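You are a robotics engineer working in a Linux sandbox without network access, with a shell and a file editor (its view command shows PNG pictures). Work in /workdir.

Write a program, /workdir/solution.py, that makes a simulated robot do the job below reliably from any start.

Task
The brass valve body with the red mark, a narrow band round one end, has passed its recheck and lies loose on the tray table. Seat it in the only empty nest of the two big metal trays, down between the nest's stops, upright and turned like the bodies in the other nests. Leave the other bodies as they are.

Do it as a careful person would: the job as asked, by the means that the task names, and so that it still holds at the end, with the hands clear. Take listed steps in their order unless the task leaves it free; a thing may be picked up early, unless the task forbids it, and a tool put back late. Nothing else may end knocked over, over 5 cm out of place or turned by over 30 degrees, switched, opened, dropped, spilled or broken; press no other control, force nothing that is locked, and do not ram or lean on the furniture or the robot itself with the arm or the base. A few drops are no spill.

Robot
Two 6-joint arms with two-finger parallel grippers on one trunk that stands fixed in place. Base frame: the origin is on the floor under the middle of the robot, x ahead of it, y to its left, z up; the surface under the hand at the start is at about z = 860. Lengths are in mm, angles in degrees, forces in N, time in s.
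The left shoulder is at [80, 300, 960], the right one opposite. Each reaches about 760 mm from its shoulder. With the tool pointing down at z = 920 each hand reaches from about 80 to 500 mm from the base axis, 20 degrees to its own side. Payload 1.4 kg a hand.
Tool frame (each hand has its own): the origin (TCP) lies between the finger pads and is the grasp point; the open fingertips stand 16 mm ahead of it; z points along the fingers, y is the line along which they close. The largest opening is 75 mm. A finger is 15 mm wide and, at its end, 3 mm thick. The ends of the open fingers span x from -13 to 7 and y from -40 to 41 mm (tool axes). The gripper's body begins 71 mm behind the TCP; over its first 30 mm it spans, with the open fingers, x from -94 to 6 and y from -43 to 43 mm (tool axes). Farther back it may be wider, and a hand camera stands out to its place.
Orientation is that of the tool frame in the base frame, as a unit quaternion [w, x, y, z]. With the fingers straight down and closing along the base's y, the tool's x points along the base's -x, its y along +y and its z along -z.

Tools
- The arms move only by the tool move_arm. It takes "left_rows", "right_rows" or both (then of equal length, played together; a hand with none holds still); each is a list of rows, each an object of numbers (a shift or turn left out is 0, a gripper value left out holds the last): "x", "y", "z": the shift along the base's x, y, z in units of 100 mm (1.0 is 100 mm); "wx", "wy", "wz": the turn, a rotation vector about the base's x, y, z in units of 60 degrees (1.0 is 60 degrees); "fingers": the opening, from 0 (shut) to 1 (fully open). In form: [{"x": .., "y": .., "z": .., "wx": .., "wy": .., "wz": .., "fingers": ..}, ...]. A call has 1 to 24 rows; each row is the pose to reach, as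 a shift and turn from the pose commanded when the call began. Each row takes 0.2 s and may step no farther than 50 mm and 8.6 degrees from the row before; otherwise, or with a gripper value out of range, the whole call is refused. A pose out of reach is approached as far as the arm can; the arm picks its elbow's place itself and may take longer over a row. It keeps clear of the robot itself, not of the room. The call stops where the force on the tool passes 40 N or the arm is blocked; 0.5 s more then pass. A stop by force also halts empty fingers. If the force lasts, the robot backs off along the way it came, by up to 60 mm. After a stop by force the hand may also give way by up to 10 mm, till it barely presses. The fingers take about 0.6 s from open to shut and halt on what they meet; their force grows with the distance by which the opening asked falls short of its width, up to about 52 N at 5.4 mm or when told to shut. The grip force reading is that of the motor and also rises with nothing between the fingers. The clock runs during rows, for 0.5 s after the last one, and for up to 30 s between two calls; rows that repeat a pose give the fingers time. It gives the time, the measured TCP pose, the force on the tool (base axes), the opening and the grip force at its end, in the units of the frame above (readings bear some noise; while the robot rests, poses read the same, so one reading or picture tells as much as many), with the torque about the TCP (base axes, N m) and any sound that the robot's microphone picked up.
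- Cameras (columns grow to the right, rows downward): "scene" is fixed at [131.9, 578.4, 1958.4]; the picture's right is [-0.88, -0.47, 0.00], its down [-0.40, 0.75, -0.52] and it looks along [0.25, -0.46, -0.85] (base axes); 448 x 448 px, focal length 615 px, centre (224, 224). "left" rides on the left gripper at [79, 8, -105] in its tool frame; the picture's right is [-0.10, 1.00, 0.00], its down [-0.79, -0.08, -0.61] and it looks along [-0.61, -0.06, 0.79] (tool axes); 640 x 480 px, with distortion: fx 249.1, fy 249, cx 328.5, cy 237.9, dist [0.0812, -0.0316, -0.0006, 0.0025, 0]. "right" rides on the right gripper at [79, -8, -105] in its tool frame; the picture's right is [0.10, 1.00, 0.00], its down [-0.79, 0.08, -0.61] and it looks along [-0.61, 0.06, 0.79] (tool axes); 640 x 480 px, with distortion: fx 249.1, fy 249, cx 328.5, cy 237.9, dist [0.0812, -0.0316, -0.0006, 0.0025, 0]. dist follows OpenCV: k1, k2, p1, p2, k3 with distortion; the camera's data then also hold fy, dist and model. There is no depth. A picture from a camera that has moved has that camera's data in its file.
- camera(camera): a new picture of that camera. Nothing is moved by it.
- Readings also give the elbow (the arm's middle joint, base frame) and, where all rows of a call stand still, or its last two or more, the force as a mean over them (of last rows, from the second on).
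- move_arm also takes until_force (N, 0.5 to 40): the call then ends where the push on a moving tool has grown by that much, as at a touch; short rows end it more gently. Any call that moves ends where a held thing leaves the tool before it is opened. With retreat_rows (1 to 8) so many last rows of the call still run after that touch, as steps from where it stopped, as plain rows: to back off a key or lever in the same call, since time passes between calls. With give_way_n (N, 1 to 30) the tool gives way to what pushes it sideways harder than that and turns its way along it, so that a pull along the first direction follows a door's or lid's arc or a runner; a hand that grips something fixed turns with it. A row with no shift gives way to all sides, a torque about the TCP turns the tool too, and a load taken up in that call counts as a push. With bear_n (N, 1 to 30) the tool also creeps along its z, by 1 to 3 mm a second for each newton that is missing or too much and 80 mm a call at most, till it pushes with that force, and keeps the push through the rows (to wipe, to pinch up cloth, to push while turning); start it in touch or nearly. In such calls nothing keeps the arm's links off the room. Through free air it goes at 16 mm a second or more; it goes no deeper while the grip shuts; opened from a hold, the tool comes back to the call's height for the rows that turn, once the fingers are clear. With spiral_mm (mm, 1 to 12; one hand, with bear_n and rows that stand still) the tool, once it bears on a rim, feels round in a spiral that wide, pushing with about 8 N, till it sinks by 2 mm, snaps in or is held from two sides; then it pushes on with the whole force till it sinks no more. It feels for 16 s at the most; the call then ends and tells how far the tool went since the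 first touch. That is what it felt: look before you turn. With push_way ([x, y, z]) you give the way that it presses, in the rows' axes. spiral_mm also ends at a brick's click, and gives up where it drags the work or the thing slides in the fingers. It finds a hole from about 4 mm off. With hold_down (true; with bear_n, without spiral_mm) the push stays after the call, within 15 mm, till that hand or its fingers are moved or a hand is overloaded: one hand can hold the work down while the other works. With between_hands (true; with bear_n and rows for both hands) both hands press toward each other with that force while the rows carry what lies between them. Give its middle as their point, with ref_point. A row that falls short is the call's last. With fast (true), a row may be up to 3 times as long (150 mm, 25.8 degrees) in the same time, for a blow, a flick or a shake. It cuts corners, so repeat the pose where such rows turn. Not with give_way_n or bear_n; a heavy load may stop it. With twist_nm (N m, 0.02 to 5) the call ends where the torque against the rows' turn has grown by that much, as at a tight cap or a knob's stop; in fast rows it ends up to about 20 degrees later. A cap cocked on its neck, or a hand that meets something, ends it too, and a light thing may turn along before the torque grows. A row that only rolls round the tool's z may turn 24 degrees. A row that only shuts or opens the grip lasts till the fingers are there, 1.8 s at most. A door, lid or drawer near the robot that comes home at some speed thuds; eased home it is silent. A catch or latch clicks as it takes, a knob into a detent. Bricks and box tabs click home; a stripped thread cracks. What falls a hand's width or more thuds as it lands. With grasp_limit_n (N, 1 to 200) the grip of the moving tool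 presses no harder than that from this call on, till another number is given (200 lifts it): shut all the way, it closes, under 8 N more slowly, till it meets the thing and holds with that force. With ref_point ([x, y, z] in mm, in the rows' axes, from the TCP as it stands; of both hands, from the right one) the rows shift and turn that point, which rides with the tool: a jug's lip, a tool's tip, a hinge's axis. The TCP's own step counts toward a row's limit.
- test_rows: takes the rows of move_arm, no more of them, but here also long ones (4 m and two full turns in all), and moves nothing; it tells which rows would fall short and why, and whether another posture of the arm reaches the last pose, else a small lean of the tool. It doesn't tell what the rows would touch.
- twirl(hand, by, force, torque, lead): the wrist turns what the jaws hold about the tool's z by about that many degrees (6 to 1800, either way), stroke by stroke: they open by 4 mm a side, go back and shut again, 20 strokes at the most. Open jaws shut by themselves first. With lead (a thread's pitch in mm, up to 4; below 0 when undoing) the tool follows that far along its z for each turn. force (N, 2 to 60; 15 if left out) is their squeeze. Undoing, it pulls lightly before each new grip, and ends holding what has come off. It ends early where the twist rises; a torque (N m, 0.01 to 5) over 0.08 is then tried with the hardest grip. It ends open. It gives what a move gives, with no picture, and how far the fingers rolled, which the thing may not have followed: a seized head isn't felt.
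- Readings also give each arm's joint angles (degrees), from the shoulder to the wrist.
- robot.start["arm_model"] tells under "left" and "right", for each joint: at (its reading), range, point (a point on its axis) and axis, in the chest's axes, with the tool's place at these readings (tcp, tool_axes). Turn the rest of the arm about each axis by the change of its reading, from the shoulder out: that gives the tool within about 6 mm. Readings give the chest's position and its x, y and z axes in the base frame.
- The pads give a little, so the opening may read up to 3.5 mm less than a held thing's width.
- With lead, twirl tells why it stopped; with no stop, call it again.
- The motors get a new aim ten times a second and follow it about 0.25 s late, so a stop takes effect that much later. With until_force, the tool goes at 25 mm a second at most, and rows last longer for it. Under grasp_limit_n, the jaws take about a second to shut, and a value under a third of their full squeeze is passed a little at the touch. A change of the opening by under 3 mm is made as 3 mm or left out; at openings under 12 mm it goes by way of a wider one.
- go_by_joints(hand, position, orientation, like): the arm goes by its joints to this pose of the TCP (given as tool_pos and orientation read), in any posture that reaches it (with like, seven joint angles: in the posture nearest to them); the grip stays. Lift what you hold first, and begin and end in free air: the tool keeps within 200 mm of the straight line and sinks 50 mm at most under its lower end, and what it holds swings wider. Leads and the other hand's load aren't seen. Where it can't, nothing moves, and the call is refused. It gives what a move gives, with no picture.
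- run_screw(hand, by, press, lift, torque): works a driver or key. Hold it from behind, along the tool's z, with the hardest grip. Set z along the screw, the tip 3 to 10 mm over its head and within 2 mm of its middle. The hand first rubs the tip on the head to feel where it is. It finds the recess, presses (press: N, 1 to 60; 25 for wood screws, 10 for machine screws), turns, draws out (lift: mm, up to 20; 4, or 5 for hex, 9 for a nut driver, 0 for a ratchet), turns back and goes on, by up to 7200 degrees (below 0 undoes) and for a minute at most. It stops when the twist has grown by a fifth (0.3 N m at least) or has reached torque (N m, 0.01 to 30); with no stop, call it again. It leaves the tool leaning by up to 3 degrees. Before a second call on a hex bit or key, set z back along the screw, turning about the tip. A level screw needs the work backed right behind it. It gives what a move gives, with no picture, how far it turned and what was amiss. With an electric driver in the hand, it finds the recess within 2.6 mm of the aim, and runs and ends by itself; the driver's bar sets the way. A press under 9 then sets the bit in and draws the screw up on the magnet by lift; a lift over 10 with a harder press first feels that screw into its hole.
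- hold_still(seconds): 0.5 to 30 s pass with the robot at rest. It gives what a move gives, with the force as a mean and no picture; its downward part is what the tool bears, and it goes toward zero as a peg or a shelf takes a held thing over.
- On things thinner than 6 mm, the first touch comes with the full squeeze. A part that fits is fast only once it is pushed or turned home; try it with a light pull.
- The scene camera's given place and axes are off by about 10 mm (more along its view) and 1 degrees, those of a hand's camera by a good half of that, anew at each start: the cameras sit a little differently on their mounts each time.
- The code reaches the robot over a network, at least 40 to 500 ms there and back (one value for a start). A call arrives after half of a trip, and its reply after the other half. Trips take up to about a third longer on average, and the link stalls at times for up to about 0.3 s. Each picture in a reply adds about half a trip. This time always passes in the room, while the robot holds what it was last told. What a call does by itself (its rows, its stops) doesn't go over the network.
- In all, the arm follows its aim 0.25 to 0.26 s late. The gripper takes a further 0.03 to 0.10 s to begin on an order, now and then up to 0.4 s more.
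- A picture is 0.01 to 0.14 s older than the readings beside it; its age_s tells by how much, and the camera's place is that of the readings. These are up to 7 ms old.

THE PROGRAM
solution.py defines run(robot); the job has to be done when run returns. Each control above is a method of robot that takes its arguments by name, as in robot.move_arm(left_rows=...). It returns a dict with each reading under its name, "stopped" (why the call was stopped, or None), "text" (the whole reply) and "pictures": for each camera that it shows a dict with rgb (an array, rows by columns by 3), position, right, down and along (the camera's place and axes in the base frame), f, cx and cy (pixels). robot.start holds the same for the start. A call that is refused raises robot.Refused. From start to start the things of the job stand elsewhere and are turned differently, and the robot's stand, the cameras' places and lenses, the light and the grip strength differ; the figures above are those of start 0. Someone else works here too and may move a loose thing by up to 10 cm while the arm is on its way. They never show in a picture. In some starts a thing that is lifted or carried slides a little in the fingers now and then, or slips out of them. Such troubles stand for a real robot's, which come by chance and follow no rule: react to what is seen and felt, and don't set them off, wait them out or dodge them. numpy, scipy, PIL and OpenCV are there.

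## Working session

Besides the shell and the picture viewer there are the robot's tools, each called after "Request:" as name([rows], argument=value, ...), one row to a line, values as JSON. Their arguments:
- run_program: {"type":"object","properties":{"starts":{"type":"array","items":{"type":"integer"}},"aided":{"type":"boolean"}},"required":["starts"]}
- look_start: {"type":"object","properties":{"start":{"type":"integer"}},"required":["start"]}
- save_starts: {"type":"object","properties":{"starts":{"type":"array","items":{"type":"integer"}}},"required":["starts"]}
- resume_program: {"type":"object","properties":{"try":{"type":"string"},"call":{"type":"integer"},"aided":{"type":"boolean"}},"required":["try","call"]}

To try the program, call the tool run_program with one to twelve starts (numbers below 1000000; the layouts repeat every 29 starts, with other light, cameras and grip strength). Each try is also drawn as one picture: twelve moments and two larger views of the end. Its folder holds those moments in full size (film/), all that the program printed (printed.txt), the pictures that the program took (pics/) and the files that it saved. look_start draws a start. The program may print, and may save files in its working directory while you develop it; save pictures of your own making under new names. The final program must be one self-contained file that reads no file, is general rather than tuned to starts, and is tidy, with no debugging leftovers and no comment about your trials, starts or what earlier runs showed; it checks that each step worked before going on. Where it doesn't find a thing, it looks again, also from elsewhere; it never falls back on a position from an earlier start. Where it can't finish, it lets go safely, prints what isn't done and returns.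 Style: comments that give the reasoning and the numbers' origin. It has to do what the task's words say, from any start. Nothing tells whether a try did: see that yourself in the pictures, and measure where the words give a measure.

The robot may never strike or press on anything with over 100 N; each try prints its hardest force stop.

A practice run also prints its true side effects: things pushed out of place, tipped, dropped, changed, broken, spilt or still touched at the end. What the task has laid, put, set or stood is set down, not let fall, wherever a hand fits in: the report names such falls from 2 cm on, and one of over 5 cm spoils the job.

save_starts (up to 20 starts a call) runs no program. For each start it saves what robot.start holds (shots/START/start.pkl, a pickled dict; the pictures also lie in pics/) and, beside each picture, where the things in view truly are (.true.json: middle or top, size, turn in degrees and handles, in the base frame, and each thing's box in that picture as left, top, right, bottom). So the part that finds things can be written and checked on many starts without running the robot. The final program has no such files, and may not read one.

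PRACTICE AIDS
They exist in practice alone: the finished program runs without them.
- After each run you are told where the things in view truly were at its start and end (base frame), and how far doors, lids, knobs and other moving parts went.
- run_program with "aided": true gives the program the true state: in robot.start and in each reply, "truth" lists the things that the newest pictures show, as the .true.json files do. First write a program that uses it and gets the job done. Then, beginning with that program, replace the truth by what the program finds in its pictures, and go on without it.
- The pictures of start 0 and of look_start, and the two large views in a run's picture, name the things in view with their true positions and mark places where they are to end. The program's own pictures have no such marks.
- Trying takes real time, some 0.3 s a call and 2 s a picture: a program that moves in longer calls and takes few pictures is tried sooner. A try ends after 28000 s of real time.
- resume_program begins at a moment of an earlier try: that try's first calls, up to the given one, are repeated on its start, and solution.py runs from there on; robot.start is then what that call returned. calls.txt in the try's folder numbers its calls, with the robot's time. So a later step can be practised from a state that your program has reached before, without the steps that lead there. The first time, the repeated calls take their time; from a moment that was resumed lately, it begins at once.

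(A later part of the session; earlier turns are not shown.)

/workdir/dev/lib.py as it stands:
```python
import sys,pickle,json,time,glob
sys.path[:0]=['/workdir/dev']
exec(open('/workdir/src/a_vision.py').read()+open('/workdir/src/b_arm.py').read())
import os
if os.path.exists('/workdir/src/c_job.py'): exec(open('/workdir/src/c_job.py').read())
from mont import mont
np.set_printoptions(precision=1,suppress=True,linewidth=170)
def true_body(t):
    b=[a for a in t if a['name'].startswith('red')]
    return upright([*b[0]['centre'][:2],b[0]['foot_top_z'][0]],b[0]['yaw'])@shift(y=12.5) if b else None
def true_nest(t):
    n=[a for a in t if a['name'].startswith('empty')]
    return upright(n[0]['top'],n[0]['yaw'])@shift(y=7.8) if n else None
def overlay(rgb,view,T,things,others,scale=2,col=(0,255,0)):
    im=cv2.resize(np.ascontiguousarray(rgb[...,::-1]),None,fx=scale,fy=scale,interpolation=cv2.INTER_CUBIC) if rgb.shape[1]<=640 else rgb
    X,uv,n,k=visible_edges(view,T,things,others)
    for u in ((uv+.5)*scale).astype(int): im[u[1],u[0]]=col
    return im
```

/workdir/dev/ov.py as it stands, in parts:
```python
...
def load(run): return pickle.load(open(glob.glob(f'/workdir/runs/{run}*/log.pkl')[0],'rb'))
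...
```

View /workdir/dev/a.png

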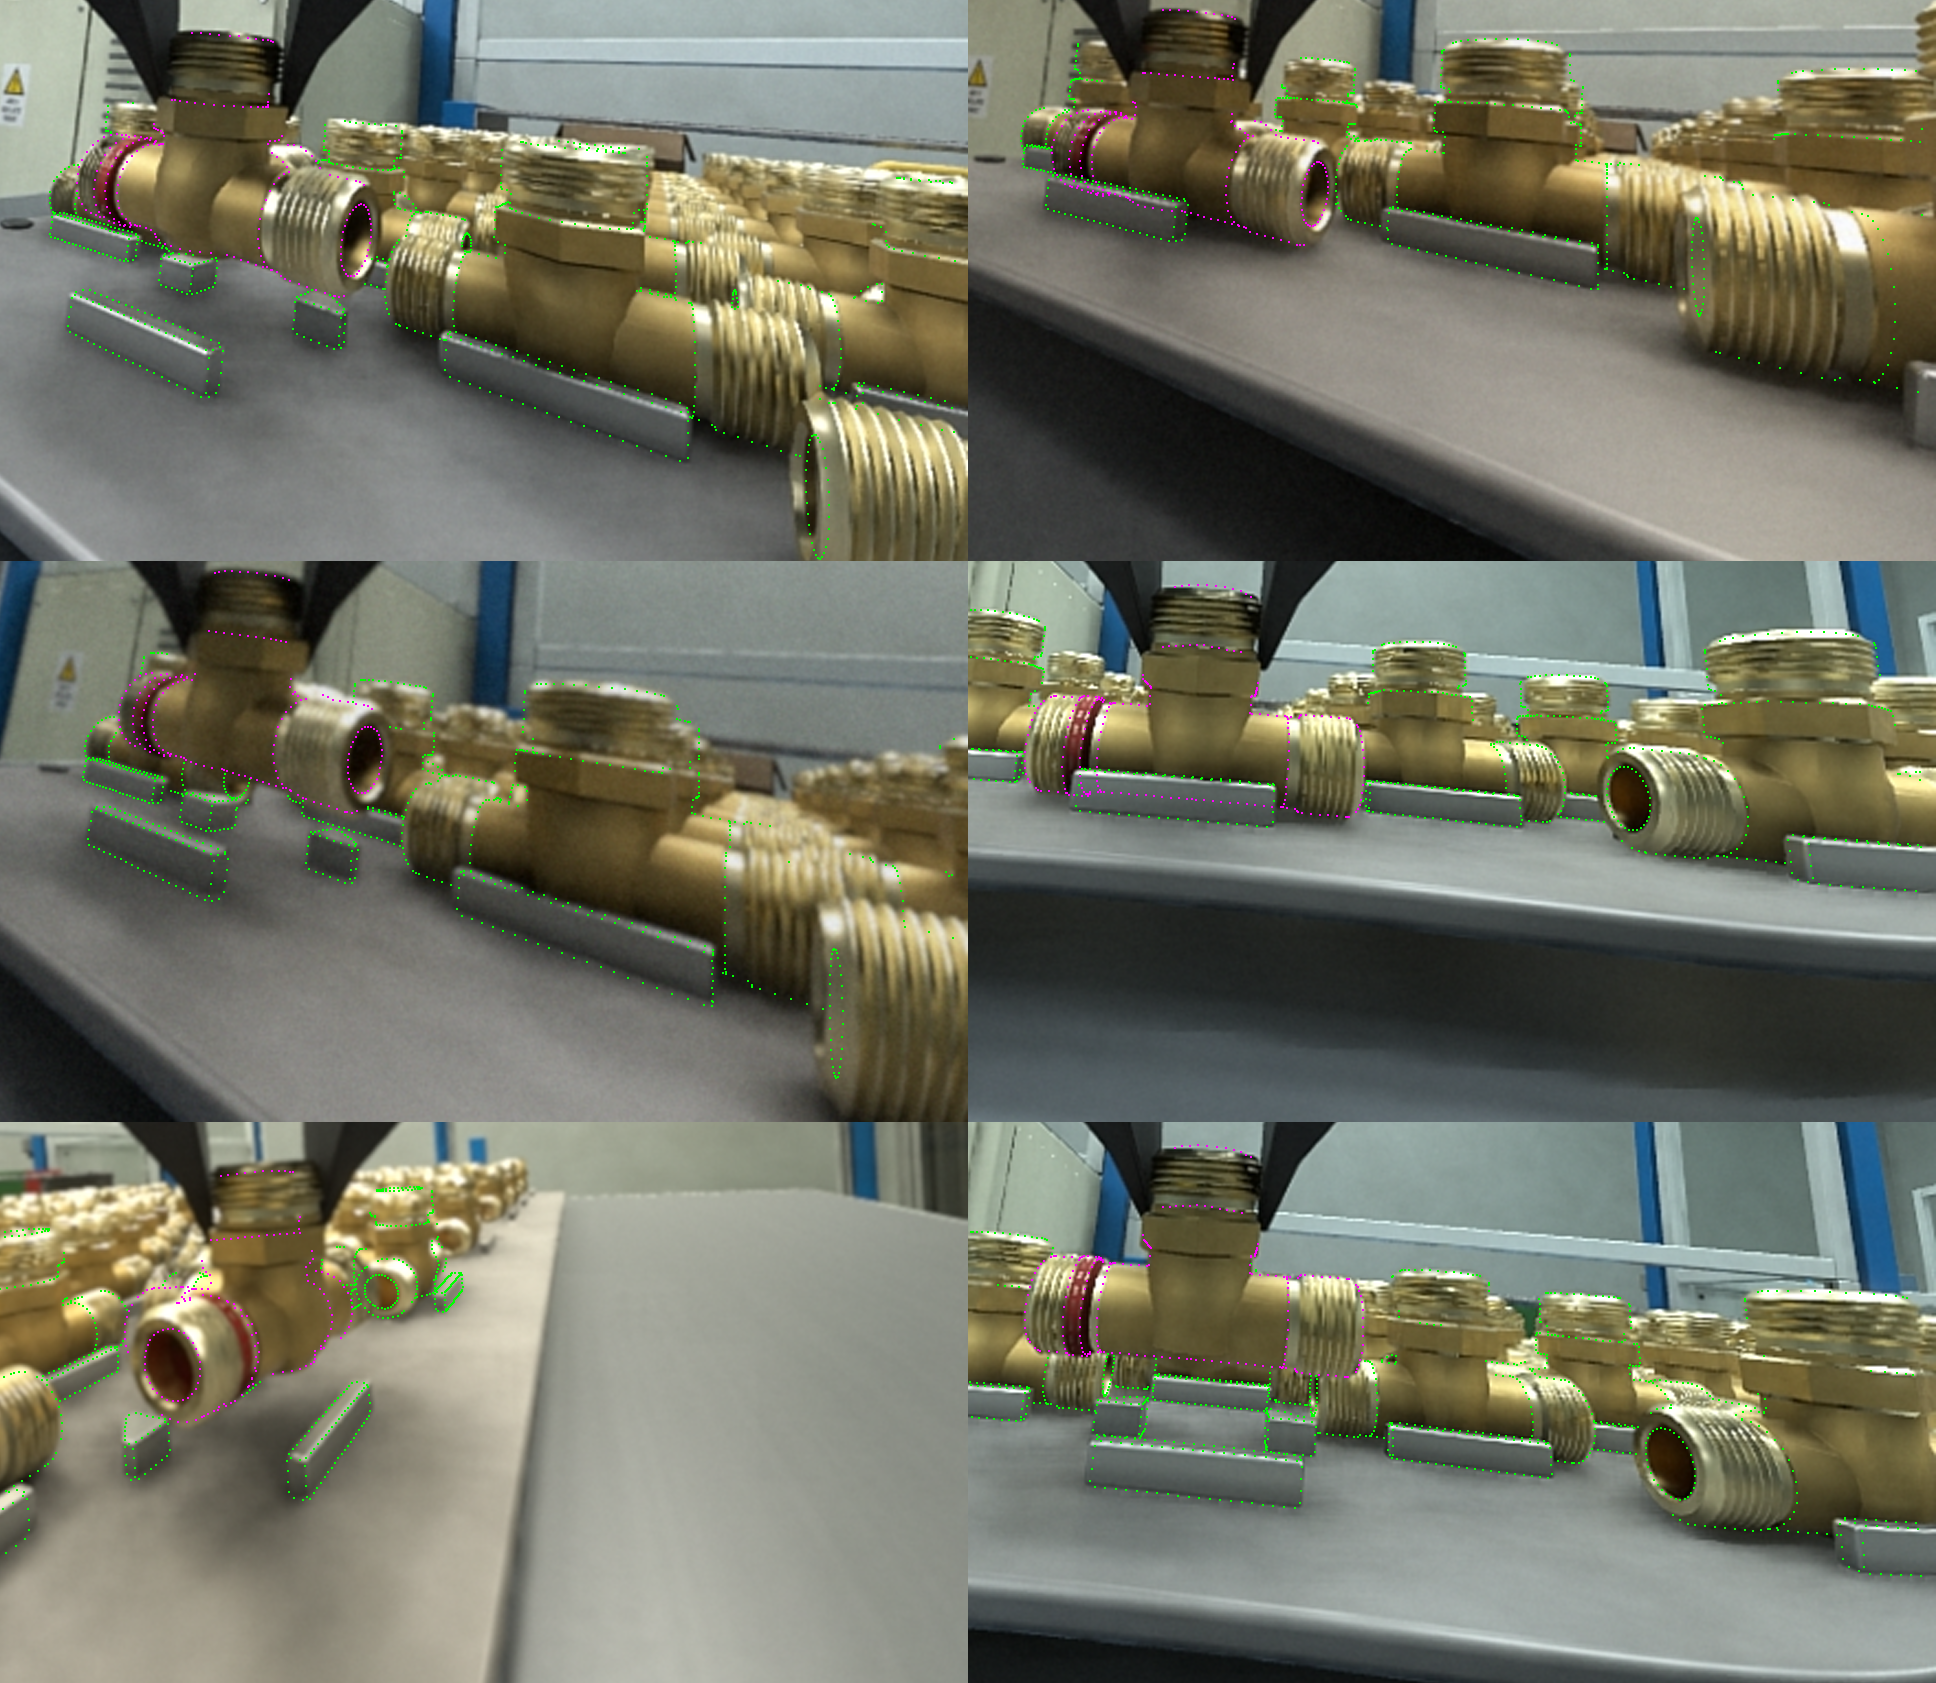

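```bash
cd /workdir; cat > dev/t16.py <<'E'
exec(open('/workdir/dev/ov.py').read().split("if __name__")[0])
D=pickle.load(open('/workdir/dev/heldset.pkl','rb')); R=pickle.load(open('/workdir/dev/evalres.pkl','rb'))
from itertools import groupby
for run,g in groupby(range(len(D)),key=lambda k:D[k]['run']):
    g=[k for k in g if D[k]['true'][1]<50]
    if not g: continue
    E=np.array([R[k][0] for k in g]); T=R[g[0]][1]; d=inv(T)[:2,3]; d=-d/norm(d)
    lat=np.array([-d[1],d[0]])
    print(run,len(g),'view',round(np.degrees(np.arctan2(d[1],d[0]))),'err',np.median(E[:,:4],0),'depth',(E[:,:2]@d),'lat',(E[:,:2]@lat))
E
python3 dev/t16.py; grep "#pic\|HOLD" runs/013_start11/trace.txt | tail -14 | cut -c1-150;  grep "#pic\|HOLD\|PLAN\|STOP" runs/014_start22/trace.txt | cut -c1-150 | tail -n +12 | head -70
```

```text
010_start18 2 view -124 err [0.3 1.1 1.  0.8] depth [-1.6 -0.6] lat [ 0.1 -0.8]
010_start5 8 view -108 err [ 0.3  0.4  0.2 -0.1] depth [-0.  -0.6 -0.3 -0.5  0.4 -0.4 -1.6 -0.5] lat [ 0.1 -0.4  0.6  0.5  0.3 -0.4  0.4  0.2]
011_start0 2 view -115 err [0.8 1.3 0.3 0.3] depth [-0.6 -2.6] lat [-0.2  0.6]
011_start1 2 view -126 err [-1.4  0.5  0.6 -0.7] depth [-0.5  1.3] lat [-1.5 -1.3]
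011_start7 3 view -71 err [ 0.4  0.4  0.8 -1. ] depth [-0.5  0.1 -0.3] lat [0.6 0.4 0.3]
013_start11 3 view -89 err [ 0.9 -3.6 -2.6 -0.8] depth [4.3 2.5 3.6] lat [1.  0.8 0.5]
013_start12 3 view -115 err [-0.2  0.1  0.5  0.1] depth [ 0.7 -0.3 -0. ] lat [-0.1 -0.  -0.2]
013_start14 3 view -111 err [-0.  -0.8  0.7  0.4] depth [ 1.   0.9 -0.1] lat [-0.2  0.3  1.1]
013_start28 3 view -134 err [-1.7  0.4  1.  -0.4] depth [1.  1.6 0.7] lat [-1.5 -0.9 -1.3]
013_start8 3 view -87 err [ 0.7 -0.4  0.4 -0.4] depth [0.6 0.2 0.4] lat [0.3 1.  0.6]
014_start10 5 view -43 err [ 1.7 -1.5  0.2 -0.7] depth [ 3.6 -0.9  2.3  0.7  3.4] lat [ 1.1  2.1 -0.   0.9  1.1]
014_start13 3 view -112 err [-0.1  0.2  0.7 -0.1] depth [-0.2 -0.3  0.1] lat [-0.2 -0.6  0.3]
014_start2 4 view -48 err [ 2.2 -2.   0.2 -1.2] depth [6.9 3.4 2.6 1.1] lat [0.6 0.1 0.5 0.8]
014_start22 2 view -153 err [-1.  -3.8 -2.   4.1] depth [0.6 4.5] lat [0.7 5.2]
014_start3 5 view -69 err [ 0.9  0.4  0.2 -0.2] depth [ 0.   0.6 -0.5 -0.7 -0.2] lat [0.9 0.7 0.9 1.2 0.6]
014_start4 5 view -43 err [ 2.5 -1.   0.2  0.1] depth [ 2.5  0.4  3.6  3.4 -0.8] lat [ 1.   0.9 -0.   0.6  1.3]
014_start6 5 view -59 err [ 1.1 -0.8  0.6 -0.4] depth [1.1 3.  1.1 0.3 2.5] lat [0.2 0.7 0.6 0.2 1.3]
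014_start9 3 view -56 err [ 1.4 -0.5  0.6 -1.6] depth [1.  1.2 1.4] lat [0.7 1.2 0.7]
#pic 57 call 33 right ([411.0, -141.0, 885.0], -171.0, 0)
#pic 64 call 35 right ([411.0, -141.0, 885.0], -171.0, 0)
#pic 67 call 37 right ([411.0, -141.0, 885.0], -171.0, 0)
#pic 70 call 41 right ([411.0, -141.0, 906.0], -171.0, 1)
  HOLD [ 0.2  2.6 41.7] [-90.1  -0.5  51.3] in nest 
#pic 73 call 44 right ([534.0, -38.0, 919.0], 91.0, 1)
  HOLD [ 0.3 10.9 43.7] [-90.8  -0.2  67.4] in nest [ -0.1 114.2  13.5  12.5   0.5   1.7]
#pic 78 call 47 right ([643.0, -36.0, 928.0], 89.0, 10)
  HOLD [ 0.  10.5 43.6] [-90.6   0.2  67.4] in nest [ 3.9 -0.2 21.1  3.2  0.4 -0.5]
#pic 84 call 51 right ([642.0, -38.0, 924.0], 90.0, 10)
  HOLD [-0.  10.4 43.6] [-90.3   0.3  67.3] in nest [ 1.4  1.7 17.5  3.2  0.2 -0.2]
#pic 91 call 57 right ([642.0, -42.0, 908.0], 90.0, 9)
  HOLD [ 0.  10.3 43.8] [-90.1   0.2  67.3] in nest [-2.3  1.5  1.   3.2 -0.  -0.8]
#pic 96 call 62 right ([648.0, -42.0, 905.0], 90.0, 0)
  HOLD [-0.2 -0.2 45.3] [-0.1  0.2 26. ] in nest 
STOPPED stopped in row 2 (right hand): the held thing left the tool; the commanded pose is now the measured one
#pic 45 call 30 right ([513.0, -176.0, 885.0], 34.0, 0)
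PLAN body [ 521.2 -163.9  859.8] 36 right turn 0 lean 25 (array([444.8, -16.6, 861.1]), 46)
#pic 51 call 32 right ([513.0, -176.0, 885.0], 34.0, 0)
PLAN body [ 519.4 -166.7  860. ] 35 right turn 0 lean 25 (array([444.5, -16.8, 861.1]), 45)
#pic 58 call 34 right ([513.0, -176.0, 885.0], 34.0, 0)
#pic 62 call 37 right ([513.0, -176.0, 885.0], 34.0, 0)
#pic 65 call 41 right ([511.0, -176.0, 905.0], 34.0, 0)
  HOLD [-0.1 -0.1 43.9] [-0.4 -0.1 26.1] in nest 
#pic 76 call 54 right ([441.0, -27.0, 885.0], 44.0, 0)
PLAN body [446.2 -13.4 859.8] 44 left turn 210 lean 52 nest
#pic 83 call 58 left ([441.0, -27.0, 885.0], 44.0, 0)
PLAN body [420.7 -25.  859.8] 43 left turn 210 lean 52 nest
#pic 91 call 61 left ([441.0, -27.0, 885.0], 44.0, 0)
#pic 95 call 64 left ([441.0, -27.0, 885.0], 44.0, 0)
#pic 98 call 66 left ([441.0, -27.0, 885.0], 44.0, 0)
#pic 101 call 70 left ([441.0, -26.0, 909.0], 44.0, 0)
  HOLD [ 1.   0.6 41.4] [-149.2    0.5   51.8] in nest 
#pic 106 call 75 left ([583.0, 32.0, 922.0], 135.0, 1)
  HOLD [ 1.1  0.5 41.3] [-149.     0.2   52.2] in nest [ -2.8 109.7  17.5   0.2  -0.8  -0.2]
#pic 110 call 77 left ([659.0, 107.0, 922.0], 135.0, 1)
#pic 122 call 90 left ([585.0, 32.0, 885.0], 135.0, 0)
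PLAN body [581.   15.4 857.9] 134 left turn 210 lean 52 nest
#pic 128 call 92 left ([585.0, 32.0, 885.0], 135.0, 0)
PLAN body [575.1  17.  860. ] 134 left turn 210 lean 52 nest
#pic 135 call 94 left ([585.0, 32.0, 885.0], 135.0, 0)
#pic 138 call 96 left ([585.0, 32.0, 885.0], 135.0, 0)
#pic 141 call 100 left ([587.0, 31.0, 907.0], 135.0, 0)
  HOLD [ 1.  -0.2 41.3] [-150.    -0.3   51.9] in nest 
STOPPED stopped in row 3 (left hand): the held thing left the tool; the commanded pose is now the measured one
#pic 145 call 106 left ([575.0, 24.0, 885.0], 131.0, 0)
PLAN body [568.9   4.2 858.8] 131 left turn 210 lean 52 nest
#pic 151 call 108 left ([575.0, 24.0, 885.0], 131.0, 0)
PLAN body [565.3   7.1 859.8] 130 left turn 210 lean 52 nest
#pic 158 call 110 left ([575.0, 24.0, 885.0], 131.0, 0)
#pic 161 call 112 left ([575.0, 24.0, 885.0], 131.0, 0)
#pic 164 call 116 left ([577.0, 24.0, 907.0], 131.0, 0)
  HOLD [ 1.1  0.2 42.5] [-150.2    0.3   52.1] in nest 
#pic 167 call 118 left ([579.0, 30.0, 922.0], 134.0, 1)
  HOLD [ 1.2  0.2 42.5] [-150.2    0.2   52.3] in nest [ -0.3 115.1  18.8   0.5   0.1  -0.9]
#pic 174 call 123 left ([662.0, 109.0, 923.0], 123.0, 2)
#pic 186 call 137 left ([587.0, 33.0, 885.0], 122.0, 0)
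PLAN body [576.5  15.1 857.8] 121 left turn 210 lean 52 nest
#pic 192 call 139 left ([587.0, 33.0, 885.0], 122.0, 0)
PLAN body [573.1  18.3 859.9] 120 left turn 210 lean 52 nest
#pic 200 call 142 left ([587.0, 33.0, 885.0], 122.0, 0)
#pic 203 call 144 left ([587.0, 33.0, 885.0], 122.0, 0)
#pic 206 call 148 left ([590.0, 31.0, 909.0], 122.0, 1)
  HOLD [ 1.1 -0.  43.4] [-150.1   -0.5   52. ] in nest 
#pic 209 call 150 left ([585.0, 37.0, 923.0], 130.0, 1)
  HOLD [ 0.3 -0.6 43.4] [-145.6   -0.4   51.6] in nest [ -0.5 105.   19.2  -0.3   0.6  -4.4]
#pic 216 call 155 left ([660.0, 105.0, 922.0], 128.0, 0)
#pic 227 call 167 left ([577.0, 32.0, 885.0], 128.0, 0)
PLAN body [569.1   9.7 857.9] 125 left turn 210 lean 52 nest
#pic 233 call 169 left ([577.0, 32.0, 885.0], 128.0, 0)
PLAN body [564.7  14.8 859.5] 126 left turn 210 lean 52 nest
#pic 240 call 171 left ([577.0, 32.0, 885.0], 128.0, 0)
#pic 243 call 173 left ([577.0, 32.0, 885.0], 128.0, 0)
STOPPED stopped in row 6 (left hand): the held thing left the tool; the commanded pose is now the measured one
#pic 247 call 181 left ([574.0, 27.0, 885.0], 118.0, 0)
PLAN body [564.2   9.1 857.6] 116 left turn 210 lean 52 nest
#pic 253 call 183 left ([574.0, 27.0, 885.0], 118.0, 0)
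PLAN body [561.8  13.6 859.7] 116 left turn 210 lean 52 nest
#pic 260 call 185 left ([574.0, 27.0, 885.0], 118.0, 0)
#pic 263 call 187 left ([574.0, 27.0, 885.0], 118.0, 0)
#pic 266 call 191 left ([575.0, 25.0, 908.0], 118.0, 1)
  HOLD [ 1.5  0.  41.2] [-150.5   -0.4   51.9] in nest 
STOPPED stopped in row 5 (left hand): the held thing left the tool; the commanded pose is now the measured one
#pic 269 call 196 left ([528.0, 10.0, 886.0], 121.0, 82)
```

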